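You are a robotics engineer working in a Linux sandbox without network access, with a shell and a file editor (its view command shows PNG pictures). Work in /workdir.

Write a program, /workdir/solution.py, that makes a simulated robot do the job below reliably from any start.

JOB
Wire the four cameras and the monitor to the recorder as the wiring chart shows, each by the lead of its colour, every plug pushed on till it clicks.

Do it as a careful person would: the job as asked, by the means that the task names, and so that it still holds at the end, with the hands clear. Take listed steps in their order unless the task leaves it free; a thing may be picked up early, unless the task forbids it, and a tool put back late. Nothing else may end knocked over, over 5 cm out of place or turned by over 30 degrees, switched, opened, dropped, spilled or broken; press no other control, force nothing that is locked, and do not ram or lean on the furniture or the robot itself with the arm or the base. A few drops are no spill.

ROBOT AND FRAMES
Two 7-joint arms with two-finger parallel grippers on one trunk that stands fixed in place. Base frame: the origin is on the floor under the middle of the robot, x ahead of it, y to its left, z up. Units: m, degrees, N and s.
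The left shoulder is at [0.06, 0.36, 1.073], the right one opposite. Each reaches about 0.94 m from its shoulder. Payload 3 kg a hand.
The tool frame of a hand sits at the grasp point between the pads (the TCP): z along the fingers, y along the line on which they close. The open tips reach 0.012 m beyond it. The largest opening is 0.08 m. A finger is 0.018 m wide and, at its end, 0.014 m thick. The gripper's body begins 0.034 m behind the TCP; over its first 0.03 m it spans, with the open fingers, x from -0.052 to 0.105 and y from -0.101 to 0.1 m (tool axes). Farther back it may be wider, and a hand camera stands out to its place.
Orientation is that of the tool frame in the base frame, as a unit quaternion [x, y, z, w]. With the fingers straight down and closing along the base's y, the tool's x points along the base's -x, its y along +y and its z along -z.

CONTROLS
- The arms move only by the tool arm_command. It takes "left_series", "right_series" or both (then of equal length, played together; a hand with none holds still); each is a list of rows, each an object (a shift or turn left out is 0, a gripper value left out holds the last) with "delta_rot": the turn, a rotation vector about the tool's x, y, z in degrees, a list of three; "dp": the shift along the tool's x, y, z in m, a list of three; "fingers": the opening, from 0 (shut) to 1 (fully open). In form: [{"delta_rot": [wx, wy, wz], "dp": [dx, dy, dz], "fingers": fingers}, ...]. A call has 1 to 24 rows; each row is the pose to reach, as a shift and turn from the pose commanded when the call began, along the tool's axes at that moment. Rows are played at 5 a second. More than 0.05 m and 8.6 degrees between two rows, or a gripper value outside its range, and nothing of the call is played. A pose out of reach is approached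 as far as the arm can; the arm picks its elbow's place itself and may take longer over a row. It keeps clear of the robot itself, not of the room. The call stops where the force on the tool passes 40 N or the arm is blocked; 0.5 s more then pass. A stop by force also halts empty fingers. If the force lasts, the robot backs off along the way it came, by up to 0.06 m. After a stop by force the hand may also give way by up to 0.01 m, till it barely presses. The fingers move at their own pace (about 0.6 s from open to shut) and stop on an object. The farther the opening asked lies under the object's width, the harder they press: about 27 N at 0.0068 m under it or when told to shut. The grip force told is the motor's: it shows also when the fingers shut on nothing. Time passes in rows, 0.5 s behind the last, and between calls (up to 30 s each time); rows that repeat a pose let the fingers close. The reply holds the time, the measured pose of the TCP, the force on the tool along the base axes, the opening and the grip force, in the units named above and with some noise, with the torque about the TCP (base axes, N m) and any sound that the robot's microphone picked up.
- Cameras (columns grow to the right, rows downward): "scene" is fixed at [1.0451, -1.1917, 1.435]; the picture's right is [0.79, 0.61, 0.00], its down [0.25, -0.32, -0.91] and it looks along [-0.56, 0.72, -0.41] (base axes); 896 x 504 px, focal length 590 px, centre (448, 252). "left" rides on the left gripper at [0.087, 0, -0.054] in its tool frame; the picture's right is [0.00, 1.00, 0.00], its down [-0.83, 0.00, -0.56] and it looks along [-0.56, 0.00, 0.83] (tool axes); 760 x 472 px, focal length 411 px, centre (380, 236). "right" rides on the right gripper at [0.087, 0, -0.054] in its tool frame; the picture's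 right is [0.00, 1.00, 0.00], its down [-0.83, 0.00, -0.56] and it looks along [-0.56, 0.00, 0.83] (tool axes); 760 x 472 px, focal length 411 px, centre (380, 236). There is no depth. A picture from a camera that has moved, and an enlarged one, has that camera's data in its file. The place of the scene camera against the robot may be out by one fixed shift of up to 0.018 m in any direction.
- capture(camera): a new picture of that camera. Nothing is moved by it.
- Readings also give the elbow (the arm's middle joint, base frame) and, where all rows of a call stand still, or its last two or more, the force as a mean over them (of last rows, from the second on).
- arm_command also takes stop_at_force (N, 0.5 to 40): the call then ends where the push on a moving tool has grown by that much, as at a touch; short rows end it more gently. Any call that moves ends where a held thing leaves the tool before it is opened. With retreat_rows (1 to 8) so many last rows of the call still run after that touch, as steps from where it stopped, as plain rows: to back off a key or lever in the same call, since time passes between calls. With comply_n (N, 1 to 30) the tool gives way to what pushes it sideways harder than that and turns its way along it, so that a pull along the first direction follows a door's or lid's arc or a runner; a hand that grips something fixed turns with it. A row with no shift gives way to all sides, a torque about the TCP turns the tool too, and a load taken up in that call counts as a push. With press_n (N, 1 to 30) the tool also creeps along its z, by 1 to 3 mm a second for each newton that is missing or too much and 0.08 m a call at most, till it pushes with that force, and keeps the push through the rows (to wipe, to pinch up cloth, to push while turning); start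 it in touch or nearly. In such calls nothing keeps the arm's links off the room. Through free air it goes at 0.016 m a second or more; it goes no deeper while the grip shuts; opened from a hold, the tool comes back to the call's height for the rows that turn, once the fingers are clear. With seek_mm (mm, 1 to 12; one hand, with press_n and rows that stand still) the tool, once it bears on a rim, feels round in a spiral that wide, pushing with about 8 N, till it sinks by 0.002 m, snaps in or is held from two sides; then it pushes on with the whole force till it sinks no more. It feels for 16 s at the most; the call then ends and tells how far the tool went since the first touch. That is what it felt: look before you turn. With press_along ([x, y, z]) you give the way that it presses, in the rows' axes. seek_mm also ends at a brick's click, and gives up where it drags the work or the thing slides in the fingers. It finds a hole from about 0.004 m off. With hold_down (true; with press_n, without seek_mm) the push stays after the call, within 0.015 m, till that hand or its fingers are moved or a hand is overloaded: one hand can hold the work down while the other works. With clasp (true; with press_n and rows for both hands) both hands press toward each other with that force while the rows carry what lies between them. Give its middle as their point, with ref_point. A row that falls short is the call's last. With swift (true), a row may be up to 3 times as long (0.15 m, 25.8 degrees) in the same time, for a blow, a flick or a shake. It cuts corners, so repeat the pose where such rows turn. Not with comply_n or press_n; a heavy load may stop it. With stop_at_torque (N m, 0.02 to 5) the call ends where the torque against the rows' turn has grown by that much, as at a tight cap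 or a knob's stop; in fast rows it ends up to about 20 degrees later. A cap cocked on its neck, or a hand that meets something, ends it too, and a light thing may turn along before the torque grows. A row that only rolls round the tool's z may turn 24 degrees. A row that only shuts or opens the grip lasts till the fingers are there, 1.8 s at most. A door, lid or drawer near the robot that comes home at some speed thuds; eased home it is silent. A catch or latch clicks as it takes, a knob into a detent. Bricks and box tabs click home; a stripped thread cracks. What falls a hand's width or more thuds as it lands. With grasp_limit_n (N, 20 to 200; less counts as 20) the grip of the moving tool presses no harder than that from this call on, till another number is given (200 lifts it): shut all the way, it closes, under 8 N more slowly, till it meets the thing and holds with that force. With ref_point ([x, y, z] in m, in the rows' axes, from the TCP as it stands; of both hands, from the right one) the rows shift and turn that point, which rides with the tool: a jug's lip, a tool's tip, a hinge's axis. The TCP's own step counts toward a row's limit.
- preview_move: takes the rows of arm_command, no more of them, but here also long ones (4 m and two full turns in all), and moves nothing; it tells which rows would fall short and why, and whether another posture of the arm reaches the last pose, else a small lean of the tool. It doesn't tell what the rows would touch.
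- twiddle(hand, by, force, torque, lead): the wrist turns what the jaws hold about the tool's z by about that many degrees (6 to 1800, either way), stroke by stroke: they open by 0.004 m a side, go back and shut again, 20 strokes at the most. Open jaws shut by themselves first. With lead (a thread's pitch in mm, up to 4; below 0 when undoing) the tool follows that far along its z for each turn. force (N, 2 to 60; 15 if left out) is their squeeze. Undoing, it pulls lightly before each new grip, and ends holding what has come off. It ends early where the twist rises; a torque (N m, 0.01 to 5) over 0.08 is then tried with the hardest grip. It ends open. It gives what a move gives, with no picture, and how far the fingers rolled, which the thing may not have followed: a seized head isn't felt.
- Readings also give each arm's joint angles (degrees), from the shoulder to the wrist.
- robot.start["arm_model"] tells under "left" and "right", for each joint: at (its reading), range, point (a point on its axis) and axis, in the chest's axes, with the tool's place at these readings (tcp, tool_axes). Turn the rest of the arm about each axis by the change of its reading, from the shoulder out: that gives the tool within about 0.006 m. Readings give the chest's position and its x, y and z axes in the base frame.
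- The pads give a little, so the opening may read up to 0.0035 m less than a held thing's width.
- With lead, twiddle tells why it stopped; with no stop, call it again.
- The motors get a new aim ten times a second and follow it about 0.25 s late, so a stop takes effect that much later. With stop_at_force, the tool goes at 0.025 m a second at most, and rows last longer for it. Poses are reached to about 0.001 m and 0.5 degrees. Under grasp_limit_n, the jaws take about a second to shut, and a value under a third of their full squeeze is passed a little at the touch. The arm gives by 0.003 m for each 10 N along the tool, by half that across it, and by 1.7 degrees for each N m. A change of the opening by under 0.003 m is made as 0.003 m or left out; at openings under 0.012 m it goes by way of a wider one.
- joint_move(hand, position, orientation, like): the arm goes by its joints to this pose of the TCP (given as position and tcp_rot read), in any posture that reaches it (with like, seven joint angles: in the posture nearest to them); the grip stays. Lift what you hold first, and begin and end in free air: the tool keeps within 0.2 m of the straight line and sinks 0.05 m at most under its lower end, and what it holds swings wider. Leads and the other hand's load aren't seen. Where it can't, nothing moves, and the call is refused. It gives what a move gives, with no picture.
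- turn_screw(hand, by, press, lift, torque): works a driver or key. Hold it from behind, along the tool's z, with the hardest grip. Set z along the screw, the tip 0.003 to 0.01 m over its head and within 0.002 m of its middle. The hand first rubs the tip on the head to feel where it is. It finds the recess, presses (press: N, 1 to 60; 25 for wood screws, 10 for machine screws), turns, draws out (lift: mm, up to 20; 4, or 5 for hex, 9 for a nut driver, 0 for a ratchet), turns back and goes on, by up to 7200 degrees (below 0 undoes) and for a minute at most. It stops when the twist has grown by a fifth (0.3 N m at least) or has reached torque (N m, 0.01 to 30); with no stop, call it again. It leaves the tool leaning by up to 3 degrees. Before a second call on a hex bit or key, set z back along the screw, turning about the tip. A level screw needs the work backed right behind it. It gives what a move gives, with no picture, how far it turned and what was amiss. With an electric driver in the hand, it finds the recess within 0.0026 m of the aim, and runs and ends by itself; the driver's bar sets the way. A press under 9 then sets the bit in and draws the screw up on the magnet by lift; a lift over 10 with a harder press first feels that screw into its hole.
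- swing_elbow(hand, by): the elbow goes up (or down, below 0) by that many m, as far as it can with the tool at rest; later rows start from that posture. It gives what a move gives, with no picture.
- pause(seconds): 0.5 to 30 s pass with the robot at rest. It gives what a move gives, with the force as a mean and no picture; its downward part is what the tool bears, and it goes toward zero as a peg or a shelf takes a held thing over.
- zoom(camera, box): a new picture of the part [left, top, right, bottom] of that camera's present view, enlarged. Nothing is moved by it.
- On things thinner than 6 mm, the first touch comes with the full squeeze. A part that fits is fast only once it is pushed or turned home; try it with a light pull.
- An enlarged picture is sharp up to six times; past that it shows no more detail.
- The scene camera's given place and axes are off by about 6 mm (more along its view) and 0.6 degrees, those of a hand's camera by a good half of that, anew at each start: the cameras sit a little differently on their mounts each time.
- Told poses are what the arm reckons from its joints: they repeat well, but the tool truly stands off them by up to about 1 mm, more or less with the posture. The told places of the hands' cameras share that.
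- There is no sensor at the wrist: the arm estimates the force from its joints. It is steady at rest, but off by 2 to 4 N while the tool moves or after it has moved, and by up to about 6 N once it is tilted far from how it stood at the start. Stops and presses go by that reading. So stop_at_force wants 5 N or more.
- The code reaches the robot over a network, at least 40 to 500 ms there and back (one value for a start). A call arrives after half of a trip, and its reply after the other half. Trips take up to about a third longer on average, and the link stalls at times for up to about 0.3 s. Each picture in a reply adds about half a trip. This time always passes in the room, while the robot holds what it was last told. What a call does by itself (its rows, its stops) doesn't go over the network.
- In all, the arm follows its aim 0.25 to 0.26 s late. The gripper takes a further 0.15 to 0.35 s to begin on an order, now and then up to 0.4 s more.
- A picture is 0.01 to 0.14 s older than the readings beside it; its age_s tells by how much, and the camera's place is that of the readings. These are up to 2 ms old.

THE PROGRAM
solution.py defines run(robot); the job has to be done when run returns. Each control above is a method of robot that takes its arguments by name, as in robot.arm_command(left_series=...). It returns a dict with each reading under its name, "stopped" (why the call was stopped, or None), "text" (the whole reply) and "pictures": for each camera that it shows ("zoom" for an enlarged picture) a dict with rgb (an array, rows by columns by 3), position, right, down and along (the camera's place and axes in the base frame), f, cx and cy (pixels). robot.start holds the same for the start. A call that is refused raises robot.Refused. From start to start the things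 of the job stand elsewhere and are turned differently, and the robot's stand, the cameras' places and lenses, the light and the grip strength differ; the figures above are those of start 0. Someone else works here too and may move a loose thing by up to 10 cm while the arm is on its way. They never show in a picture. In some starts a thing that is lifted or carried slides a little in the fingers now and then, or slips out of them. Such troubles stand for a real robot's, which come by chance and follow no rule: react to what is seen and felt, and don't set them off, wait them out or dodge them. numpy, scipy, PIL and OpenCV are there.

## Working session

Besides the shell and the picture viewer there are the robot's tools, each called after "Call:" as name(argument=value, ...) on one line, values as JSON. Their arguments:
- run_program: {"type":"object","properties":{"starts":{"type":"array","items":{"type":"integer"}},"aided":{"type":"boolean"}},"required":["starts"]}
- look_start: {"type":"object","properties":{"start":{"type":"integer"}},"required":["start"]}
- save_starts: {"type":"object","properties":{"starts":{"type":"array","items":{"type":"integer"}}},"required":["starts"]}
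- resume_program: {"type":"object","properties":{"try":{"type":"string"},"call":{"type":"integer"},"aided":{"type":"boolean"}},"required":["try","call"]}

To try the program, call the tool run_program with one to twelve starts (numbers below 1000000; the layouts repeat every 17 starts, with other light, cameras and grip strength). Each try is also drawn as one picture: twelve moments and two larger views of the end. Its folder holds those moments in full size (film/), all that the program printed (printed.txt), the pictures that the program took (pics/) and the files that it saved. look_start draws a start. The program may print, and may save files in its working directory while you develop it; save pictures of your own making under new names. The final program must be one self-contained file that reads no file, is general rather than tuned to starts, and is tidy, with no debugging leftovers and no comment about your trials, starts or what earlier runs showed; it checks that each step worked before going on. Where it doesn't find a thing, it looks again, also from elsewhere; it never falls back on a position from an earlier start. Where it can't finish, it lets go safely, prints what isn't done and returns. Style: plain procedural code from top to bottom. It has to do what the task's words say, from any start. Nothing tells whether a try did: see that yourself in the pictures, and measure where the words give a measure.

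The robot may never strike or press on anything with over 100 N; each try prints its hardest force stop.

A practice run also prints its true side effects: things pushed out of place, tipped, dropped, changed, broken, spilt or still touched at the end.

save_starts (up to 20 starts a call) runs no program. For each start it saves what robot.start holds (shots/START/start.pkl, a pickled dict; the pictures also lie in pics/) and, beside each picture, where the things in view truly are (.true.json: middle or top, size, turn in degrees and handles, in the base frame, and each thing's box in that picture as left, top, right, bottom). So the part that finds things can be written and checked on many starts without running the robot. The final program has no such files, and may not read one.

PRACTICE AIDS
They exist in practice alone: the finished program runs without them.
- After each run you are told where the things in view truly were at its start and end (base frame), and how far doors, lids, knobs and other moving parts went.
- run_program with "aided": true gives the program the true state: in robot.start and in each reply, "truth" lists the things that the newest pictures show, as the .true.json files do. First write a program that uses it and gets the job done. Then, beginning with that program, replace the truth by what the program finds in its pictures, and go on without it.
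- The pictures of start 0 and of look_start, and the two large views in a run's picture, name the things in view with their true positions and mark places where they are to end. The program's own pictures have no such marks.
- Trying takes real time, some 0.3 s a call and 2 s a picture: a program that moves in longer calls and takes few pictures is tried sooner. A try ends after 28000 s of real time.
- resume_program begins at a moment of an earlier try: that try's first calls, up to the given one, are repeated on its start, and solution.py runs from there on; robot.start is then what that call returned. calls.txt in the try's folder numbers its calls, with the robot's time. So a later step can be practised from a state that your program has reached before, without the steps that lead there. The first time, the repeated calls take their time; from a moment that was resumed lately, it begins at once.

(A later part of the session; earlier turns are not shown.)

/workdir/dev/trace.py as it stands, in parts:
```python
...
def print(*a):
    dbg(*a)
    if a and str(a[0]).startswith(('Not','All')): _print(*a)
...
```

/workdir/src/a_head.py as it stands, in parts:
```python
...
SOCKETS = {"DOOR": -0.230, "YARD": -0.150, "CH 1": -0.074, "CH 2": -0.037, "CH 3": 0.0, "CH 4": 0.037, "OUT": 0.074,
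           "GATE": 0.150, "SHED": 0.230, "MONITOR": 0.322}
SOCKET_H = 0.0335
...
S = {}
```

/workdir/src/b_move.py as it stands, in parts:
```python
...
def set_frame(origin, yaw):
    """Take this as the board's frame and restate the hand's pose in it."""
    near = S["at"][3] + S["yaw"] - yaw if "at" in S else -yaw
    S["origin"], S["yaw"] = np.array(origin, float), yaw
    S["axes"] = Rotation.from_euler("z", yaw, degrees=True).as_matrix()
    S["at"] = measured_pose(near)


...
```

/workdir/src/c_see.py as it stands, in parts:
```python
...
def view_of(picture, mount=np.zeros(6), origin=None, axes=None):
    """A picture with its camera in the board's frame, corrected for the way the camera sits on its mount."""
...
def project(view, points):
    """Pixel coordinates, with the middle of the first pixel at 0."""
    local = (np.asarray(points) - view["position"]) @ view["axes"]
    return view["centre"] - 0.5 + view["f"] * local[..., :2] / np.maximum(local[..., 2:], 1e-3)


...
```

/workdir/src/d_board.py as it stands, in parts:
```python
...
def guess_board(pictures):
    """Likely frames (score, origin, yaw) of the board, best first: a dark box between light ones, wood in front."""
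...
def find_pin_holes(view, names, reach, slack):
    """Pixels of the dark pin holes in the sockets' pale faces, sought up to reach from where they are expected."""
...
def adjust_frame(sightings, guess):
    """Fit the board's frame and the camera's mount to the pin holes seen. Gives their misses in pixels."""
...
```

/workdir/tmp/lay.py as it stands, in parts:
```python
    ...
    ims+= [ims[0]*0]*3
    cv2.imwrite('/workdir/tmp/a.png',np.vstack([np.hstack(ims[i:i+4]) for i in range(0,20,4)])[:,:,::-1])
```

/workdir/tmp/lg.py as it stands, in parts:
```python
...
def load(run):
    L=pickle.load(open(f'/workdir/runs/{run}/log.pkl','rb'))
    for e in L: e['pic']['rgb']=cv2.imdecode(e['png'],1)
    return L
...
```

Call:
run_program(starts=[100,101,102,103,104,105])

```text
start 100: the program ran to its end; ended at 535 s after 253 calls; force stops 0; side effects: none; picture: runs/016_start100/film.png
truly, at the start (base frame, m): yellow patch lead middle [0.638, -0.123, 0.743]; yellow patch plug middle [0.486, 0.023, 0.748], turned 35.0 degrees; yellow patch plug middle [0.789, -0.269, 0.748], turned 35.0 degrees; blue patch lead middle [0.711, -0.088, 0.743]; blue patch plug middle [0.619, 0.096, 0.748], turned -2.0 degrees; blue patch plug middle [0.845, -0.248, 0.748], turned 28.0 degrees; red patch lead middle [0.551, -0.163, 0.743]; red patch plug middle [0.401, -0.016, 0.748], turned 37.0 degrees; red patch plug middle [0.7, -0.31, 0.748], turned 37.0 degrees; green patch lead middle [0.593, -0.005, 0.743]; green patch plug middle [0.462, 0.159, 0.748], turned 29.0 degrees; green patch plug middle [0.73, -0.164, 0.748], turned 35.0 degrees; white patch lead middle [0.512, -0.058, 0.743]; white patch plug middle [0.357, 0.084, 0.748], turned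 41.0 degrees; white patch plug middle [0.667, -0.199, 0.748], turned 41.0 degrees; wiring chart middle [0.917, 0.232, 0.873], turned -47.0 degrees
truly, at the end (base frame, m): yellow patch lead middle [0.505, 0.082, 0.757]; yellow patch plug middle [0.647, 0.084, 0.775], turned -177.0 degrees; yellow patch plug middle [0.511, 0.22, 0.776], turned -35.0 degrees; blue patch lead middle [0.556, 0.029, 0.755]; blue patch plug middle [0.699, 0.032, 0.774], turned 144.0 degrees; blue patch plug middle [0.567, 0.164, 0.774], turned 129.0 degrees; red patch lead middle [0.63, -0.038, 0.762]; red patch plug middle [0.621, 0.11, 0.776], turned 147.0 degrees; red patch plug middle [0.779, -0.048, 0.775], turned 23.0 degrees; green patch lead middle [0.685, -0.092, 0.756]; green patch plug middle [0.673, 0.058, 0.774], turned -45.0 degrees; green patch plug middle [0.836, -0.105, 0.774], turned -39.0 degrees; white patch lead middle [0.747, -0.149, 0.758]; white patch plug middle [0.726, 0.006, 0.775], turned 143.0 degrees; white patch plug middle [0.901, -0.17, 0.774], turned 136.0 degrees
Chart: GATE to CH 1 by red; DOOR to CH 2 by yellow; SHED to CH 3 by green; YARD to CH 4 by blue; MONITOR to OUT by white
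All ten plugs are home.

start 101: the program ran to its end; ended at 549 s after 269 calls; force stops 0; side effects: none; picture: runs/016_start101/film.png
truly, at the start (base frame, m): yellow patch lead middle [0.623, -0.132, 0.743]; yellow patch plug middle [0.484, 0.026, 0.748], turned 28.0 degrees; yellow patch plug middle [0.761, -0.29, 0.748], turned 29.0 degrees; blue patch lead middle [0.725, -0.06, 0.743]; blue patch plug middle [0.566, 0.077, 0.748], turned 36.0 degrees; blue patch plug middle [0.884, -0.197, 0.748], turned 37.0 degrees; red patch lead middle [0.546, -0.146, 0.743]; red patch plug middle [0.695, -0.295, 0.748], turned 35.0 degrees; green patch lead middle [0.681, -0.117, 0.743]; green patch plug middle [0.536, 0.036, 0.748], turned 35.0 degrees; green patch plug middle [0.826, -0.269, 0.748], turned 35.0 degrees; white patch lead middle [0.549, -0.066, 0.743]; white patch plug middle [0.411, 0.093, 0.748], turned 32.0 degrees; white patch plug middle [0.687, -0.224, 0.748], turned 33.0 degrees; wiring chart middle [0.907, 0.215, 0.873], turned -41.0 degrees
truly, at the end (base frame, m): yellow patch lead middle [0.506, 0.08, 0.755]; yellow patch plug middle [0.511, 0.221, 0.774], turned -84.0 degrees; yellow patch plug middle [0.647, 0.084, 0.774], turned 53.0 degrees; blue patch lead middle [0.563, 0.022, 0.754]; blue patch plug middle [0.567, 0.164, 0.775], turned -53.0 degrees; blue patch plug middle [0.699, 0.032, 0.773], turned -49.0 degrees; red patch lead middle [0.63, -0.038, 0.759]; red patch plug middle [0.621, 0.11, 0.774], turned 115.0 degrees; red patch plug middle [0.78, -0.048, 0.774], turned -51.0 degrees; green patch lead middle [0.688, -0.094, 0.754]; green patch plug middle [0.673, 0.058, 0.772], turned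 30.0 degrees; green patch plug middle [0.836, -0.105, 0.774], turned -49.0 degrees; white patch lead middle [0.75, -0.148, 0.754]; white patch plug middle [0.901, -0.17, 0.774], turned -48.0 degrees; white patch plug middle [0.726, 0.006, 0.774], turned 89.0 degrees
Chart: GATE to CH 1 by red; DOOR to CH 2 by yellow; SHED to CH 3 by green; YARD to CH 4 by blue; MONITOR to OUT by white
All ten plugs are home.

start 102: the program ran to its end; ended at 528 s after 271 calls; force stops 0; side effects: none; picture: runs/016_start102/film.png
truly, at the start (base frame, m): yellow patch lead middle [0.734, -0.061, 0.744]; yellow patch plug middle [0.614, 0.11, 0.748], turned -125.0 degrees; yellow patch plug middle [0.876, -0.214, 0.748], turned 31.0 degrees; blue patch lead middle [0.688, 0.026, 0.743]; blue patch plug middle [0.532, 0.156, 0.748], turned 17.0 degrees; blue patch plug middle [0.827, -0.118, 0.748], turned 5.0 degrees; red patch lead middle [0.608, -0.204, 0.743]; red patch plug middle [0.46, -0.055, 0.748], turned 35.0 degrees; red patch plug middle [0.755, -0.354, 0.748], turned 35.0 degrees; green patch lead middle [0.6, -0.062, 0.743]; green patch plug middle [0.451, 0.086, 0.748], turned 38.0 degrees; green patch plug middle [0.749, -0.21, 0.748], turned 38.0 degrees; white patch lead middle [0.604, -0.137, 0.743]; white patch plug middle [0.459, 0.015, 0.748], turned 36.0 degrees; white patch plug middle [0.749, -0.289, 0.748], turned 36.0 degrees; wiring chart middle [0.918, 0.224, 0.873], turned -52.0 degrees
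truly, at the end (base frame, m): yellow patch lead middle [0.509, 0.077, 0.756]; yellow patch plug middle [0.646, 0.084, 0.776], turned -98.0 degrees; yellow patch plug middle [0.511, 0.22, 0.774], turned 5.0 degrees; blue patch lead middle [0.562, 0.024, 0.756]; blue patch plug middle [0.567, 0.164, 0.774], turned 74.0 degrees; blue patch plug middle [0.7, 0.032, 0.774], turned 51.0 degrees; red patch lead middle [0.63, -0.039, 0.762]; red patch plug middle [0.621, 0.11, 0.774], turned 148.0 degrees; red patch plug middle [0.779, -0.048, 0.774], turned -2.0 degrees; green patch lead middle [0.686, -0.093, 0.756]; green patch plug middle [0.673, 0.058, 0.774], turned -47.0 degrees; green patch plug middle [0.836, -0.105, 0.774], turned -57.0 degrees; white patch lead middle [0.749, -0.152, 0.757]; white patch plug middle [0.726, 0.005, 0.775], turned -49.0 degrees; white patch plug middle [0.901, -0.17, 0.774], turned 134.0 degrees
Chart: GATE to CH 1 by red; DOOR to CH 2 by yellow; SHED to CH 3 by green; YARD to CH 4 by blue; MONITOR to OUT by white
All ten plugs are home.

start 103: the program ran to its end; ended at 705 s after 331 calls; force stops 0; side effects: none; picture: runs/016_start103/film.png
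truly, at the start (base frame, m): yellow patch lead middle [0.562, -0.008, 0.743]; yellow patch plug middle [0.423, 0.149, 0.748], turned 29.0 degrees; yellow patch plug middle [0.701, -0.165, 0.748], turned 30.0 degrees; blue patch lead middle [0.746, -0.029, 0.743]; blue patch plug middle [0.601, 0.123, 0.748], turned 29.0 degrees; blue patch plug middle [0.891, -0.182, 0.748], turned 30.0 degrees; red patch lead middle [0.599, -0.166, 0.743]; red patch plug middle [0.452, -0.017, 0.748], turned 34.0 degrees; red patch plug middle [0.746, -0.316, 0.748], turned 35.0 degrees; green patch lead middle [0.633, -0.053, 0.743]; green patch plug middle [0.496, 0.106, 0.748], turned 32.0 degrees; green patch plug middle [0.77, -0.212, 0.748], turned 32.0 degrees; white patch lead middle [0.575, -0.091, 0.743]; white patch plug middle [0.437, 0.068, 0.748], turned 32.0 degrees; white patch plug middle [0.713, -0.249, 0.748], turned 33.0 degrees; wiring chart middle [0.854, 0.254, 0.873], turned -43.0 degrees
truly, at the end (base frame, m): yellow patch lead middle [0.511, 0.075, 0.754]; yellow patch plug middle [0.511, 0.221, 0.773], turned -36.0 degrees; yellow patch plug middle [0.647, 0.082, 0.775], turned -38.0 degrees; blue patch lead middle [0.561, 0.022, 0.755]; blue patch plug middle [0.7, 0.031, 0.774], turned 136.0 degrees; blue patch plug middle [0.567, 0.164, 0.774], turned 134.0 degrees; red patch lead middle [0.628, -0.037, 0.76]; red patch plug middle [0.621, 0.111, 0.774], turned -55.0 degrees; red patch plug middle [0.779, -0.048, 0.774], turned -44.0 degrees; green patch lead middle [0.687, -0.094, 0.755]; green patch plug middle [0.674, 0.057, 0.772], turned -41.0 degrees; green patch plug middle [0.836, -0.105, 0.774], turned -18.0 degrees; white patch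 lead middle [0.751, -0.148, 0.756]; white patch plug middle [0.901, -0.17, 0.774], turned -45.0 degrees; white patch plug middle [0.725, 0.006, 0.774], turned 134.0 degrees
Chart: GATE to CH 1 by red; DOOR to CH 2 by yellow; SHED to CH 3 by green; YARD to CH 4 by blue; MONITOR to OUT by white
All ten plugs are home.

start 104: the program ran to its end; ended at 81 s after 45 calls; force stops 0; side effects: none; picture: runs/016_start104/film.png
truly, at the start (base frame, m): yellow patch lead middle [0.689, -0.138, 0.745]; yellow patch plug middle [0.659, 0.066, 0.748], turned -90.0 degrees; yellow patch plug middle [0.781, -0.321, 0.748], turned 34.0 degrees; blue patch lead middle [0.736, -0.081, 0.743]; blue patch plug middle [0.614, 0.09, 0.748], turned 21.0 degrees; blue patch plug middle [0.851, -0.256, 0.748], turned 16.0 degrees; red patch lead middle [0.551, -0.164, 0.743]; red patch plug middle [0.402, -0.016, 0.748], turned 36.0 degrees; red patch plug middle [0.7, -0.312, 0.748], turned 36.0 degrees; green patch lead middle [0.643, 0.004, 0.743]; green patch plug middle [0.508, 0.165, 0.748], turned 37.0 degrees; green patch plug middle [0.789, -0.145, 0.748], turned 44.0 degrees; white patch lead middle [0.624, -0.089, 0.743]; white patch plug middle [0.465, 0.048, 0.748], turned 17.0 degrees; white patch plug middle [0.783, -0.226, 0.748], turned 17.0 degrees; wiring chart middle [0.868, 0.272, 0.873], turned -38.0 degrees
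truly, at the end (base frame, m): yellow patch lead middle [0.689, -0.138, 0.745]; yellow patch plug middle [0.659, 0.066, 0.748], turned -90.0 degrees; yellow patch plug middle [0.781, -0.321, 0.748], turned 34.0 degrees; blue patch lead middle [0.736, -0.081, 0.743]; blue patch plug middle [0.614, 0.09, 0.748], turned 21.0 degrees; blue patch plug middle [0.851, -0.256, 0.748], turned 16.0 degrees; red patch lead middle [0.551, -0.164, 0.743]; red patch plug middle [0.402, -0.016, 0.748], turned 36.0 degrees; red patch plug middle [0.7, -0.312, 0.748], turned 36.0 degrees; green patch lead middle [0.643, 0.004, 0.743]; green patch plug middle [0.508, 0.165, 0.748], turned 37.0 degrees; green patch plug middle [0.789, -0.145, 0.748], turned 44.0 degrees; white patch lead middle [0.624, -0.089, 0.743]; white patch plug middle [0.465, 0.048, 0.748], turned 17.0 degrees; white patch plug middle [0.783, -0.226, 0.748], turned 17.0 degrees
Not done: the recorder and its sockets were not found; nothing is wired.

start 105: the program ran to its end; ended at 610 s after 286 calls; force stops 0; side effects: none; picture: runs/016_start105/film.png
truly, at the start (base frame, m): yellow patch lead middle [0.718, -0.133, 0.745]; yellow patch plug middle [0.577, -0.094, 0.751], turned 135.0 degrees; yellow patch plug middle [0.819, -0.307, 0.748], turned -151.0 degrees; blue patch lead middle [0.68, 0.016, 0.743]; blue patch plug middle [0.548, 0.179, 0.748], turned 62.0 degrees; blue patch plug middle [0.813, -0.147, 0.748], turned 59.0 degrees; red patch lead middle [0.608, -0.102, 0.744]; red patch plug middle [0.424, 0.0, 0.748], turned -101.0 degrees; red patch plug middle [0.791, -0.204, 0.748], turned 6.0 degrees; green patch lead middle [0.578, 0.013, 0.744];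 green patch plug middle [0.408, 0.132, 0.748], turned 67.0 degrees; green patch plug middle [0.766, -0.066, 0.748], turned -78.0 degrees; white patch lead middle [0.485, -0.034, 0.743]; white patch plug middle [0.341, 0.119, 0.748], turned 34.0 degrees; white patch plug middle [0.629, -0.186, 0.748], turned 38.0 degrees; wiring chart middle [0.886, 0.25, 0.873], turned -43.0 degrees
truly, at the end (base frame, m): yellow patch lead middle [0.483, 0.11, 0.757]; yellow patch plug middle [0.612, 0.12, 0.774], turned -45.0 degrees; yellow patch plug middle [0.475, 0.256, 0.775], turned -39.0 degrees; blue patch lead middle [0.528, 0.056, 0.755]; blue patch plug middle [0.664, 0.067, 0.774], turned -44.0 degrees; blue patch plug middle [0.532, 0.199, 0.775], turned 132.0 degrees; red patch lead middle [0.596, -0.002, 0.756]; red patch plug middle [0.586, 0.146, 0.774], turned 144.0 degrees; red patch plug middle [0.744, -0.013, 0.775], turned 64.0 degrees; green patch lead middle [0.651, -0.056, 0.755]; green patch plug middle [0.801, -0.07, 0.775], turned -111.0 degrees; green patch plug middle [0.638, 0.093, 0.774], turned 135.0 degrees; white patch lead middle [0.713, -0.115, 0.76]; white patch plug middle [0.69, 0.041, 0.776], turned -105.0 degrees; white patch plug middle [0.866, -0.134, 0.774], turned 143.0 degrees
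Chart: GATE to CH 1 by red; DOOR to CH 2 by yellow; SHED to CH 3 by green; YARD to CH 4 by blue; MONITOR to OUT by white
All ten plugs are home.
```

View /workdir/runs/016_start104/film.png

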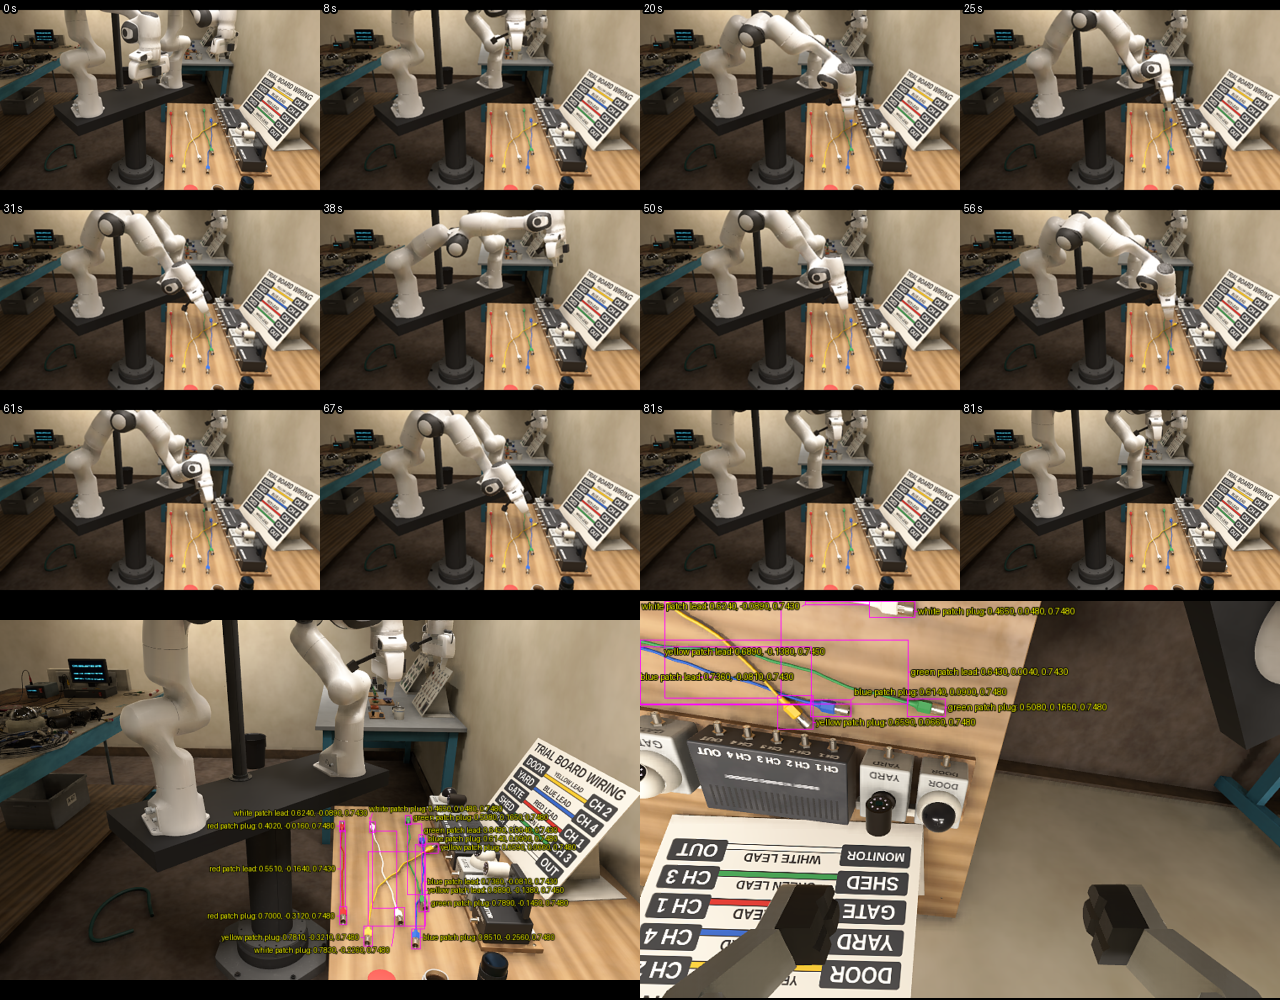

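```bash
cd /workdir && ls runs/016_start104 runs/016_start104/pics; cut -c1-200 runs/016_start104/calls.txt; cat tmp/pp.py
```

```text
runs/016_start104:
calls.txt
film
film.png
pics
printed.txt
solution.py

runs/016_start104/pics:
000_left.json
000_left.png
000_right.json
000_right.png
000_scene.json
000_scene.png
004_right.json
004_right.png
008_right.json
008_right.png
010_right.json
010_right.png
013_right.json
013_right.png
015_right.json
015_right.png
018_right.json
018_right.png
020_right.json
020_right.png
023_right.json
023_right.png
025_right.json
025_right.png
028_right.json
028_right.png
031_right.json
031_right.png
035_right.json
035_right.png
037_right.json
037_right.png
040_right.json
040_right.png
042_right.json
042_right.png
045_right.json
045_right.png
047_right.json
047_right.png
050_right.json
050_right.png
052_right.json
052_right.png
055_right.json
055_right.png
058_right.json
058_right.png
1 3.3 s arm_command
2 8.1 s arm_command
3 8.7 s capture
4 12.5 s arm_command
5 14.4 s arm_command
6 14.8 s capture
7 16.9 s arm_command
8 17.4 s capture
9 19.9 s arm_command
10 20.3 s capture
11 22.5 s arm_command
12 22.9 s capture
13 25.0 s arm_command
14 25.4 s capture
15 27.9 s arm_command
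16 28.3 s capture
17 30.9 s arm_command
18 31.2 s capture
19 33.7 s arm_command
20 34.2 s capture
21 38.2 s arm_command
22 38.6 s capture
23 43.9 s arm_command
24 44.3 s capture
25 48.3 s arm_command
26 50.3 s arm_command
27 50.7 s capture
28 53.1 s arm_command
29 53.5 s capture
30 56.0 s arm_command
31 56.4 s capture
32 58.6 s arm_command
33 59.0 s capture
34 61.2 s arm_command
35 61.6 s capture
36 64.1 s arm_command
37 64.5 s capture
38 67.2 s arm_command
39 67.6 s capture
40 69.9 s arm_command
41 70.3 s capture
42 74.4 s arm_command
43 74.7 s capture
44 80.7 s arm_command
45 81.1 s capture
# pp.py cols scale run:k,k,k ...
exec(open('/workdir/tmp/lg.py').read())
ims=[]
for arg in sys.argv[3:]:
    r,ks=arg.split(':'); L=load(r)
    for k in ks.split(','):
        im=L[int(k)]['pic']['rgb'].copy(); cv2.putText(im,f"{r[-2:]}#{k} t{L[int(k)]['t']:.0f}",(5,25),0,0.8,(255,0,255),2); ims.append(im)
tile(ims,int(sys.argv[1]),scale=float(sys.argv[2]))
```

```bash
cd /workdir && cat runs/016_start104/pics/008_right.json; cat tmp/lg.py; cat > tmp/rb.py <<'E'
# replay board fit from run pics: rb.py RUN
import sys,json,glob,numpy as np,cv2
from PIL import Image
exec(open('/workdir/solution.py').read())
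def pic(p):
    j=json.load(open(p+'.json')); 
    d={k:(np.array(v) if isinstance(v,list) else v) for k,v in j.items()}
    d['rgb']=np.array(Image.open(p+'.png').convert('RGB')); return d
E
python - <<'E'
exec(open('/workdir/tmp/rb.py').read())
p=pic('/workdir/runs/016_start104/pics/008_right'); print(p.keys())
E
```

```text
{"position": [0.5543, -0.0727, 0.8841], "right": [-0.7349, 0.6782, -0.001], "down": [0.4424, 0.4806, 0.7572], "along": [0.514, 0.556, -0.6532], "f": 410.6, "cx": 380.0, "cy": 236.0, "age_s": 0.048}import pickle,glob,sys
SRC=''.join(open(f).read() for f in sorted(glob.glob('/workdir/src/[a-z]_*.py')))
exec(SRC)
def load(run):
    L=pickle.load(open(f'/workdir/runs/{run}/log.pkl','rb'))
    for e in L: e['pic']['rgb']=cv2.imdecode(e['png'],1)
    return L
def use(e):
    S.update(origin=e['origin'],axes=e['axes'],mount=e['mount'],at=e['at'],made=e.get('made',{}),yaw=np.degrees(np.arctan2(e['axes'][1,0],e['axes'][0,0])))
    return view_of(e['pic'],e['mount'] if e['camera']=='right' else np.zeros(6))
def tb(P): return S['axes'].T@(np.array(P)-S['origin'])
def truth_plugs(T):
    out=[]
    for t in T or []:
        if t['name'].endswith('patch plug'):
            c=t['name'].split()[0]; ld=[x for x in T if x['name']==c+' patch lead']
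            P=tb(t['centre']); a=None
            if ld:
                e=min([tb(x) for x in ld[0]['corners']],key=lambda x:np.linalg.norm(x-P)); a=np.degrees(np.arctan2((P-e)[1],(P-e)[0]))
            out.append((c,P,a,t.get('tilt')))
    return out
def tile(ims,cols,out='tmp/a.png',scale=1):
    H=max(i.shape[0] for i in ims); W=max(i.shape[1] for i in ims); rows=(len(ims)+cols-1)//cols
    M=np.zeros((rows*H,cols*W,3),np.uint8)
    for k,i in enumerate(ims): M[k//cols*H:k//cols*H+i.shape[0],k%cols*W:k%cols*W+i.shape[1]]=i if i.ndim==3 else i[...,None]
    cv2.imwrite('/workdir/'+out,cv2.resize(M,None,fx=scale,fy=scale,interpolation=cv2.INTER_AREA)[:,:,::-1])
PAL=dict(red=(255,0,0),green=(0,200,0),blue=(0,80,255),yellow=(255,220,0),white=(255,255,255))
def paint(maps): return np.clip(sum(maps[c][...,None]*np.array(PAL[c]) for c in PAL),0,255).astype(np.uint8)
import builtins
def min(*a,**k):
    if 'default' in k: S['steps']=a[0]
    return builtins.min(*a,**k)
dict_keys(['position', 'right', 'down', 'along', 'f', 'cx', 'cy', 'age_s', 'rgb'])
```

```bash
cd /workdir && cat >> tmp/rb.py <<'E'
def replay(run, verbose=True):
    d=f'/workdir/runs/{run}/pics/'
    files=sorted(f[:-4] for f in glob.glob(d+'*_right.png'))[1:]
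    P=[pic(f) for f in files[:9]]
    score,origin,yaw=guess_board([('right',P[0])])[0]
    if verbose: print('guess',score,origin,yaw)
    S.clear(); S.update(reply={'right_position':[0,0,0],'right_tcp_rot':[0,1,0,0]})
    S['mount']=np.zeros(6); set_frame(origin,yaw)
    sightings=[]
    for picture in P[1:]:
        first=not sightings
        holes=find_pin_holes(view_of(picture,S['mount']),list(SOCKETS)[2:7] if first else SOCKETS,*((0.013,0.009) if first else (0.009,0.003)))
        sightings.append((picture,holes)); m=adjust_frame(sightings,np.r_[origin,yaw])
        if verbose: print(list(holes),np.round(S['origin'],4),round(S['yaw'],2),np.round(np.median(m),2), np.round(S['mount'],4))
    s2=[(p,find_pin_holes(view_of(p,S['mount']),SOCKETS,0.0005,0.001)) for p,_ in sightings]
    m=adjust_frame(s2,np.r_[origin,yaw])
    print(run,len(m),np.round(np.median(m),2),np.round(S['origin'],4),round(S['yaw'],2),[len(h) for _,h in s2])
    return P,sightings,s2
E
python - <<'E'
exec(open('/workdir/tmp/rb.py').read())
P,s1,s2=replay('016_start104')
ims=[]
for p,h in s1:
    im=p['rgb'].copy()
    for n,x in h.items(): cv2.circle(im,tuple(np.round(x).astype(int)),9,(255,0,255),1)
    ims.append(im)
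M=np.vstack([np.hstack(ims[0:2]),np.hstack(ims[2:4]),np.hstack(ims[4:6])])
cv2.imwrite('/workdir/tmp/a.png',M[:,:,::-1])
for r in (100,101,102,103,105): replay(f'016_start{r}',False)
E
```

```text
guess -0.250387 [0.68  0.065 0.74 ] -42.5
['CH 1', 'CH 2', 'CH 3', 'CH 4', 'OUT'] [0.6855 0.0722 0.7368] -44.51 0.08 [-0.0001  0.0032 -0.0036 -0.0047  0.0027  0.0007]
['YARD', 'CH 1', 'CH 2', 'CH 3', 'CH 4'] [0.6846 0.0683 0.7372] -44.77 0.17 [-0.0018  0.0013 -0.0059 -0.0044  0.0022  0.0036]
['DOOR', 'YARD', 'CH 1', 'CH 2', 'CH 3'] [0.6829 0.0698 0.7376] -44.35 0.43 [-0.0021 -0.0007 -0.0066 -0.0139  0.0119 -0.0011]
['YARD', 'CH 1', 'CH 2', 'CH 3', 'CH 4', 'OUT', 'GATE'] [0.6831 0.0699 0.7391] -45.17 0.68 [ 0.0006  0.0008 -0.0073 -0.0144  0.0021  0.0082]
['CH 3', 'CH 4', 'OUT', 'GATE', 'SHED'] [0.6829 0.0701 0.7384] -44.25 0.65 [-0.0014  0.002  -0.0072 -0.0057  0.0107 -0.0037]
['CH 2', 'CH 3', 'CH 4', 'OUT', 'GATE'] [0.6832 0.0691 0.7382] -44.32 1.06 [-0.0027  0.0027 -0.0075 -0.0011  0.0117 -0.0032]
['YARD', 'CH 1', 'CH 2', 'CH 3', 'CH 4', 'OUT', 'GATE'] [0.6832 0.069  0.7382] -44.25 0.98 [-0.0026  0.0024 -0.0074 -0.0019  0.0113 -0.0029]
['CH 4', 'OUT', 'GATE', 'SHED', 'MONITOR'] [0.6827 0.0694 0.7383] -44.89 1.23 [ 0.0002  0.0019 -0.0074 -0.0045  0.0016  0.0047]
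016_start104 46 1.22 [0.6828 0.0694 0.7383] -44.89 [7, 5, 5, 7, 5, 5, 7, 5]
016_start100 40 0.24 [0.6833 0.069  0.7413] -44.93 [7, 5, 4, 3, 5, 5, 6, 5]
016_start101 44 0.23 [0.6832 0.0684 0.7394] -44.95 [7, 5, 5, 5, 5, 5, 7, 5]
016_start102 42 0.45 [0.6832 0.0696 0.7401] -44.82 [7, 5, 5, 3, 5, 5, 7, 5]
016_start103 41 0.34 [0.6843 0.068  0.74  ] -45.05 [7, 5, 5, 3, 5, 5, 6, 5]
016_start105 43 0.22 [0.6469 0.1049 0.7404] -44.87 [7, 5, 5, 3, 6, 5, 7, 5]
```

View /workdir/tmp/a.png

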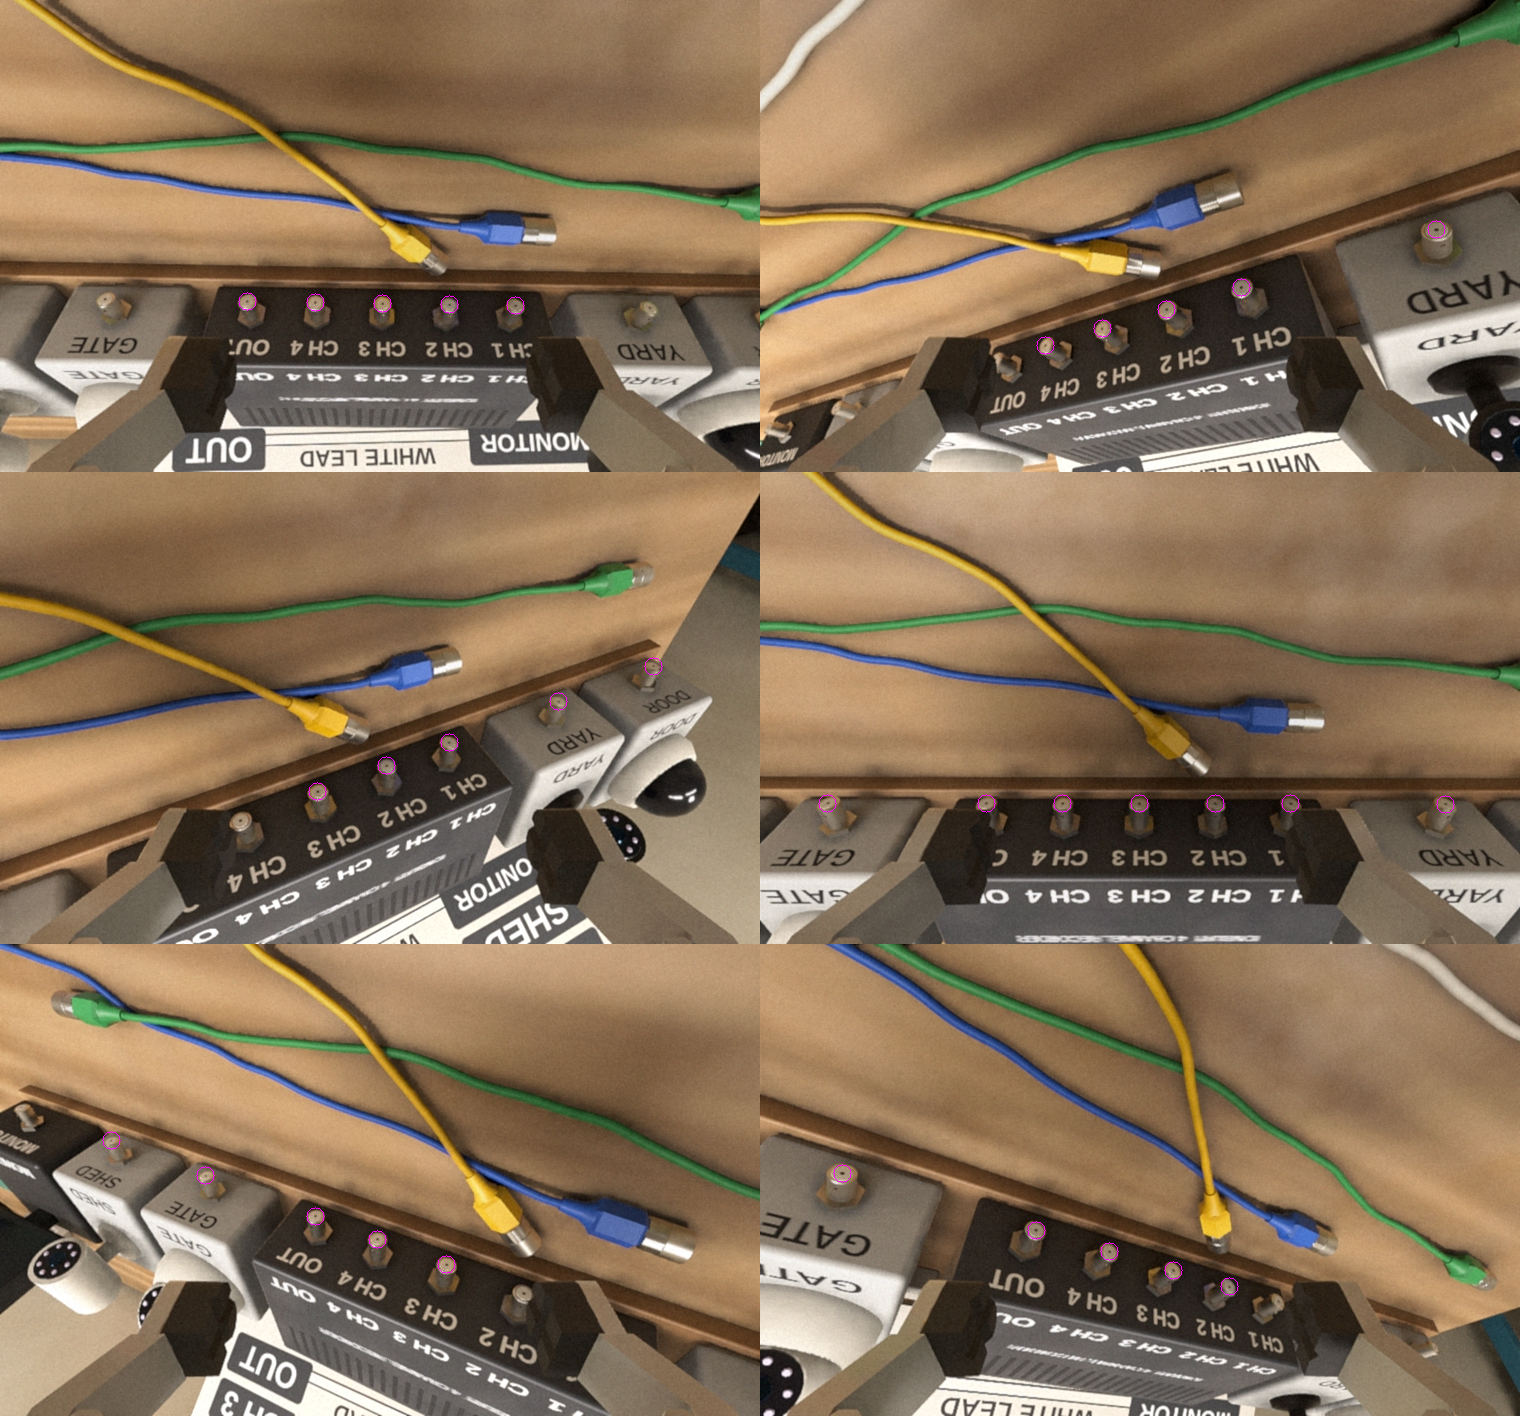

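```bash
cd /workdir && python - <<'E'
exec(open('/workdir/tmp/rb.py').read())
np.set_printoptions(suppress=True,linewidth=200)
for run in ('016_start104','016_start102','016_start100'):
    P,s1,s2=replay(run,False)
    print(S['mount'], P[1]['f'])
    for p,h in s2:
        v=view_of(p,S['mount'])
        r=project(v,[[SOCKETS[n],0,SOCKET_H] for n in h])-list(h.values())
        print(p['age_s'],' '.join(f"{n}:{x[0]:.1f},{x[1]:.1f}" for n,x in zip(h,r)))
E
```

```text
016_start104 46 1.22 [0.6828 0.0694 0.7383] -44.89 [7, 5, 5, 7, 5, 5, 7, 5]
[ 0.0001032   0.00188918 -0.00741353 -0.00475139  0.00193199  0.00465377] 410.6
0.048 YARD:0.2,-0.2 CH 1:0.4,-0.2 CH 2:0.3,-0.2 CH 3:0.5,-0.3 CH 4:0.2,-0.2 OUT:0.2,-0.2 GATE:-0.0,-0.2
0.038 YARD:-0.5,-1.8 CH 1:-0.5,-1.6 CH 2:-0.5,-1.5 CH 3:-0.6,-1.5 CH 4:-0.6,-1.6
0.026 DOOR:0.8,0.7 YARD:0.7,0.8 CH 1:0.6,1.0 CH 2:0.8,1.0 CH 3:0.6,1.2
0.036 YARD:1.2,0.4 CH 1:1.1,0.4 CH 2:1.1,0.3 CH 3:1.0,0.2 CH 4:1.2,0.1 OUT:1.0,0.2 GATE:1.4,0.1
0.026 CH 3:0.5,-1.2 CH 4:0.5,-1.3 OUT:0.3,-1.1 GATE:0.2,-1.5 SHED:-0.1,-1.5
0.034 CH 2:-0.3,1.4 CH 3:-0.2,1.5 CH 4:-0.1,1.5 OUT:-0.1,1.5 GATE:0.0,1.7
0.035 YARD:-1.1,-0.5 CH 1:-0.8,-0.5 CH 2:-0.6,-0.2 CH 3:-0.8,-0.4 CH 4:-0.7,-0.5 OUT:-1.0,-0.5 GATE:-1.5,-0.6
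0.036 CH 4:-0.9,1.2 OUT:-0.7,1.0 GATE:-0.5,0.9 SHED:-0.5,0.9 MONITOR:-0.9,0.8
016_start102 42 0.45 [0.6832 0.0696 0.7401] -44.82 [7, 5, 5, 3, 5, 5, 7, 5]
[-0.00109441 -0.00337581 -0.00398854  0.00555074  0.00031316  0.00066302] 410.6
0.046 YARD:-0.2,-0.2 CH 1:-0.2,-0.2 CH 2:-0.2,-0.2 CH 3:-0.3,-0.4 CH 4:-0.4,-0.4 OUT:-0.2,-0.3 GATE:-0.3,-0.5
0.034 YARD:-0.1,0.3 CH 1:-0.2,0.4 CH 2:-0.2,0.3 CH 3:-0.2,0.3 CH 4:-0.3,0.3
0.036 DOOR:0.5,0.1 YARD:0.3,0.0 CH 1:0.2,-0.0 CH 2:0.2,0.1 CH 3:0.1,-0.0
0.053 CH 2:0.5,0.7 CH 3:0.5,0.8 CH 4:0.3,0.9
0.025 CH 3:0.0,0.5 CH 4:-0.2,0.4 OUT:-0.3,0.3 GATE:-0.4,0.3 SHED:-0.3,0.2
0.036 CH 2:-0.1,-0.1 CH 3:0.2,-0.1 CH 4:0.2,-0.1 OUT:0.3,-0.2 GATE:0.9,-0.1
0.037 YARD:-0.0,-0.6 CH 1:-0.3,-0.5 CH 2:-0.3,-0.4 CH 3:-0.3,-0.4 CH 4:-0.3,-0.5 OUT:-0.2,-0.5 GATE:0.0,-0.4
0.032 CH 4:0.0,0.1 OUT:0.1,0.1 GATE:0.3,0.1 SHED:0.8,0.1 MONITOR:1.4,-0.1
016_start100 40 0.24 [0.6833 0.069  0.7413] -44.93 [7, 5, 4, 3, 5, 5, 6, 5]
[-0.00427795 -0.00049311  0.01139749  0.0056523  -0.00272615  0.00191428] 410.6
0.024 YARD:-0.3,-0.2 CH 1:-0.2,-0.1 CH 2:-0.2,-0.2 CH 3:-0.1,-0.1 CH 4:-0.1,-0.1 OUT:-0.2,-0.2 GATE:-0.1,-0.1
0.042 YARD:0.1,-0.2 CH 1:0.0,0.2 CH 2:-0.2,0.3 CH 3:-0.2,0.3 CH 4:-0.2,0.3
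0.041 YARD:0.1,0.3 CH 1:0.2,0.4 CH 2:-0.1,0.2 CH 3:0.0,0.3
0.051 CH 2:0.1,-0.2 CH 3:0.0,-0.2 CH 4:-0.1,-0.2
0.042 CH 3:-0.1,-0.2 CH 4:-0.2,-0.2 OUT:-0.1,-0.1 GATE:-0.0,-0.1 SHED:0.1,0.0
0.031 CH 2:-0.2,0.5 CH 3:-0.1,0.5 CH 4:-0.2,0.5 OUT:0.1,0.3 GATE:0.2,0.3
0.027 CH 1:0.4,-0.3 CH 2:0.2,-0.2 CH 3:0.2,-0.2 CH 4:0.1,-0.1 OUT:0.1,-0.1 GATE:-0.1,-0.2
0.039 CH 4:-0.2,-0.1 OUT:0.1,-0.1 GATE:0.1,-0.2 SHED:0.4,-0.2 MONITOR:0.7,-0.1
```

```bash
cd /workdir && ls runs; ls runs/015_start29 ; ls runs/015_start29/pics | head -30; cat dev/log.py dev/trace.py; cat tmp/sm.py
```

```text
002_start0
003_start0
004_start0
005_start21
005_start28
006_start20
006_start21
007_start23
007_start24
008_start23
008_start24
009_start23
009_start24
010_start23
010_start28
011_start23
011_start28
012_start24
012_start28
013_start26
013_start34
013_start35
013_start36
014_start25
014_start27
014_start37
014_start38
014_start39
014_start40
015_start29
015_start30
015_start31
015_start32
015_start33
015_start54
016_start100
016_start101
016_start102
016_start103
016_start104
016_start105
calls.txt
dbg.txt
film
film.png
log.pkl
pics
printed.txt
solution.py
000_left.json
000_left.png
000_right.json
000_right.png
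000_scene.json
000_scene.png
004_right.json
004_right.png
008_right.json
008_right.png
010_right.json
010_right.png
013_right.json
013_right.png
015_right.json
015_right.png
017_right.json
017_right.png
020_right.json
020_right.png
023_right.json
023_right.png
025_right.json
025_right.png
028_right.json
028_right.png
031_right.json
031_right.png
034_right.json
034_right.png

# ---- dev logging
import pickle, time
LOG=[]
_take=take_picture
def take_picture(camera="right", box=None):
    reply = S["robot"].capture(camera=camera) if box is None else S["robot"].zoom(camera=camera, box=box)
    pic=next(iter(reply["pictures"].values()))
    import inspect
    tag='/'.join(f.function for f in inspect.stack()[1:5] if f.function not in('look',))
    LOG.append(dict(pic={k:v for k,v in pic.items()},tag=tag,at=S.get('at'),mount=S.get('mount'),origin=S.get('origin'),axes=S.get('axes'),truth=reply.get('truth'),camera=camera,box=box,made=dict(S.get('made',{})),extra=S.get('extra'),t=S['reply']['time']))
    S['truth']=reply.get('truth')
    return pic
def dump():
    for e in LOG:
        if 'rgb' in e['pic']: e['png']=cv2.imencode('.png',e['pic']['rgb'])[1]; e['pic']={k:v for k,v in e['pic'].items() if k!='rgb'}
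    pickle.dump(LOG,open('log.pkl','wb'))
_adj=adjust_frame
def adjust_frame(s,g):
    m=_adj(s,g); print('adjust',[len(h) for _,h in s],np.round(np.median(m),2),np.round(m.max(),2),np.round(S['mount'][:3]*1000,1),np.round(np.degrees(S['mount'][3:]),2),np.round(S['origin'],4),round(S['yaw'],2)); return m
_gb=guess_board
def guess_board(p):
    g=_gb(p); print('guess',[(round(float(s),2),np.round(o,3).tolist(),float(y)) for s,o,y in g[:2]]); return g
def tb(P): return S['axes'].T@(np.array(P)-S['origin'])
def truth_plugs():
    out=[]
    T=S['truth'] or []
    for t in T:
        if t['name'].endswith('patch plug'):
            c=t['name'].split()[0]; ld=[x for x in T if x['name']==c+' patch lead']
            P=tb(t['centre']); a=None
            if ld:
                e=min([tb(x) for x in ld[0]['corners']],key=lambda x:np.linalg.norm(x-P)); a=np.degrees(np.arctan2((P-e)[1],(P-e)[0]))
            out.append((c,P,a,t.get('tilt')))
    return out

import builtins, traceback
_out=open('dbg.txt','w')
def dbg(*a):
    builtins.print(*a,file=_out,flush=True)
def f3(x): return '['+' '.join('%.4f'%v if abs(v)<1 and i<3 else '%.1f'%v for i,v in enumerate(np.ravel(x)))+']'
def fp(p): return f"{p['colour']}{f3(p['centre'])} hd{p['heading']:.0f} p{p['pitch']:.0f} s{p.get('score',0):.2f} m{p.get('match',0):.2f}"
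_print=print
def print(*a):
    dbg(*a)
    if a and str(a[0]).startswith(('Not','All')): _print(*a)
_move=move
def move(*st,**kw):
    ok=_move(*st,**kw); r=S['reply']
    ex=[l for l in r['text'].split('\n') if not l.startswith(('left_','right_','chest','time','left joints','right joints'))]
    if not ok or ex or 'stop_at_force' in kw or kw.get('opening')==0:
        dbg(f"    mv t={r['time']} ok={ok} goal{f3(st[-1])} meas{f3(measured_pose(S['at'][3]))} F={r['right_contact_force']} w={r['right_gripper_width']}",' | '.join(ex)[:260], '' if ok else r['right_joint angles'])
    import inspect
    if SCENE and inspect.stack()[1].function=='lift_out_and_lay': take_picture('scene')
    return ok
SCENE=False
def traced(name,show):
    f=globals()[name]
    def g(*a,**k):
        t=time.process_time(); r=f(*a,**k); s=show(r,*a)
        if s: dbg(f"{name} t={S['reply']['time']:.0f} cpu={time.process_time()-t:.1f} pic{len(LOG)-1}:",s)
        return r
    globals()[name]=g
def near_truth(colour):
    T=truth_plugs()
    if not T: return ''
    c,p,a,t=min(T,key=lambda x:np.linalg.norm(x[1]-S['at'][:3])); pose=measured_pose(S['at'][3])
    return f" truth inhand {f3(tool_axes(*pose[3:]).T@(p-pose[:3]))} tilt {t} (hand tilt {pose[4]:.1f})"
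def ih(r): return 'None' if r is None else f3(r)
traced('survey',lambda r,*a:'\n      '+'; '.join(f"{p['colour'][0]}({p['centre'][0]:.3f},{p['centre'][1]:.3f},{p['heading']:.0f}|{p['match']:.1f})" for p in r[1]))
def fs(q): return f"{q['do']} {q['colour']}({q['place'][0]:.3f},{q['place'][1]:.3f})>{q['socket']}{' LAY' if q.get('laying') else ''}:{q['cost']:.1f}"
traced('choose_step',lambda r,*a: 'None' if r is None else f"=========== {fs(r)} hd{r['plug']['heading'] if 'plug' in r else 0:.0f} {np.round(r['laying'][0][:2],2) if r.get('laying') else ''}\n      alt "+' '.join(fs(q) for q in sorted(S['steps'],key=lambda q:q['cost'])[1:5]))
traced('take_off',lambda r,*a: ih(r))
traced('look_closely',lambda r,*a: 'None' if r is None else fp(r[1]))
traced('grasp',lambda r,*a: ih(r))
traced('push_aside',lambda r,*a: str(r))
traced('fit_held_plug',lambda r,*a: ih(r[0])+f" m{r[1]:.2f}"+near_truth(None))
traced('caught_a_cable',lambda r,*a: 'CAUGHT' if r else '')
traced('seated_plug',lambda r,*a: a[1]+' '+fp(r))
traced('read_chart',lambda r,*a: str(r))
traced('lift_out_and_lay',lambda r,*a: str(r))
traced('push_on',lambda r,*a: str(r))
traced('put_down',lambda r,*a: 'done')
import inspect
_pg=plan_grasp
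def plan_grasp(v,p,t,o):
    r=_pg(v,p,t,o)
    if inspect.stack()[1].function=='grasp': dbg('    plan',r and f"{r[0]:.1f} {f3(r[1])} turn {wrap(r[1][3]-p['heading']):.0f} open {r[2]:.3f}")
    return r
_pp=plan_push
def plan_push(v,p,o):
    r=_pp(v,p,o)
    if inspect.stack()[1].function=='push_aside': dbg('    push plan',r and f"{r[0]:.1f} {f3(r[1])} -> {f3(r[2])}")
    return r
def min(*a,**k):
    if 'default' in k: S['steps']=a[0]
    return builtins.min(*a,**k)
_fit=fit_plug
def fit_plug(v,p,s):
    r=_fit(v,p,s); S['lastfit']=r
    if len(v)>1: dbg('    fit2',fp(r))
    LOG[-1].setdefault('fits',[]).append(({k:x for k,x in p.items() if k!='view'},{k:x for k,x in r.items() if k!='view'},s))
    return r
_run=run
def run(robot):
    try: _run(robot)
    except Exception: dbg(traceback.format_exc()); _print(traceback.format_exc()[-600:])
    dump()
import re,sys,glob,os
for pat in sys.argv[1:]:
  for d in sorted(glob.glob(f'/workdir/runs/{pat}*')):
    print('##',os.path.basename(d),'layout',int(d.split('start')[-1])%17); line=[]; plan=''; seat=[]
    for l in open(d+'/dbg.txt'):
        l=l.rstrip()
        m=re.match(r'choose_step t=(\d+).*pic(\d+): =+ (\w+) (\w+)\((.*?)\)>(.*?)( LAY)?:(\S+)',l)
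        if m:
            u,n=map(float,m[5].split(',')); line.append(f"[{m[2]}]{'' if m[3]=='take' else m[3]+' '}{m[4][0]}({u:.2f},{n:.2f}){'>'+m[6] if m[6]!='None' else ''}{'L' if m[7] else ''}"); continue
        if l.startswith('    plan'): plan=l; continue
        if l.startswith('grasp'):
            m=re.search(r'plan (\S+) .*turn (\S+)',plan)
            if l.endswith('None'): line.append('!GRASP-FAIL'+(f'(c{m[1]} t{m[2]})' if m else '(noplan)'))
            elif m and float(m[1])>4: line.append(f'(c{m[1]} t{m[2]})')
            plan=''
        elif 'CAUGHT' in l: line.append('!CAUGHT')
        elif re.match(r'(push_on|lift_out_and_lay|push_aside).*False$',l): line.append('!'+l.split()[0]+'-FAIL')
        elif re.match(r'take_off.*None$',l): line.append('!take_off-FAIL')
        elif l.startswith('    mv'):
            t=re.search(r't=(\d+)',l)[1]; h=re.search(r'heard: ([^|]*)',l)
            if h and h[1].strip()!='snap': line.append(f'!heard {h[1].strip()}@{t}')
            if 'ok=False' in l and not (h and 'snap' in h[1]):
                g,me=[list(map(float,x.split())) for x in re.search(r'goal\[(.*?)\] meas\[(.*?)\]',l).groups()]
                why='seek' if 'first touch' in l else 'touch' if 'as was asked' in l else re.sub(r'.*stopped in row \d+ \(right hand\): ','',l)[:40] if 'stopped' in l else 'astray'
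                line.append(f"!mv@{t}:{why}(d{1000*sum((a-b)**2 for a,b in zip(g[:3],me[:3]))**.5:.0f})")
        elif l.startswith('fit_held_plug'):
            m=float(re.search(r' m(-?\d\.\d+)',l)[1])
            if m<0.36: line.append(f'!m{m}')
        elif l.startswith('seated_plug'):
            m=re.search(r'\d: (.*) \w+\[(\S+) (\S+) .*hd(\d+) .* m(\S+)',l); seat.append((m[1],float(m[3]),int(m[4])-90,float(m[5])))
        elif l.startswith(('Traceback','  File','Not','All','Chart')) or 'Error' in l:
            if not l.startswith('Chart'): line.append(l[:150])
    print('  ',' '.join(line))
    s=seat[-10:]
    if s: print(f"   seated n {min(x[1] for x in s):.4f}..{max(x[1] for x in s):.4f} skew {max(abs(x[2]) for x in s)} minmatch {min(x[3] for x in s)}")
```

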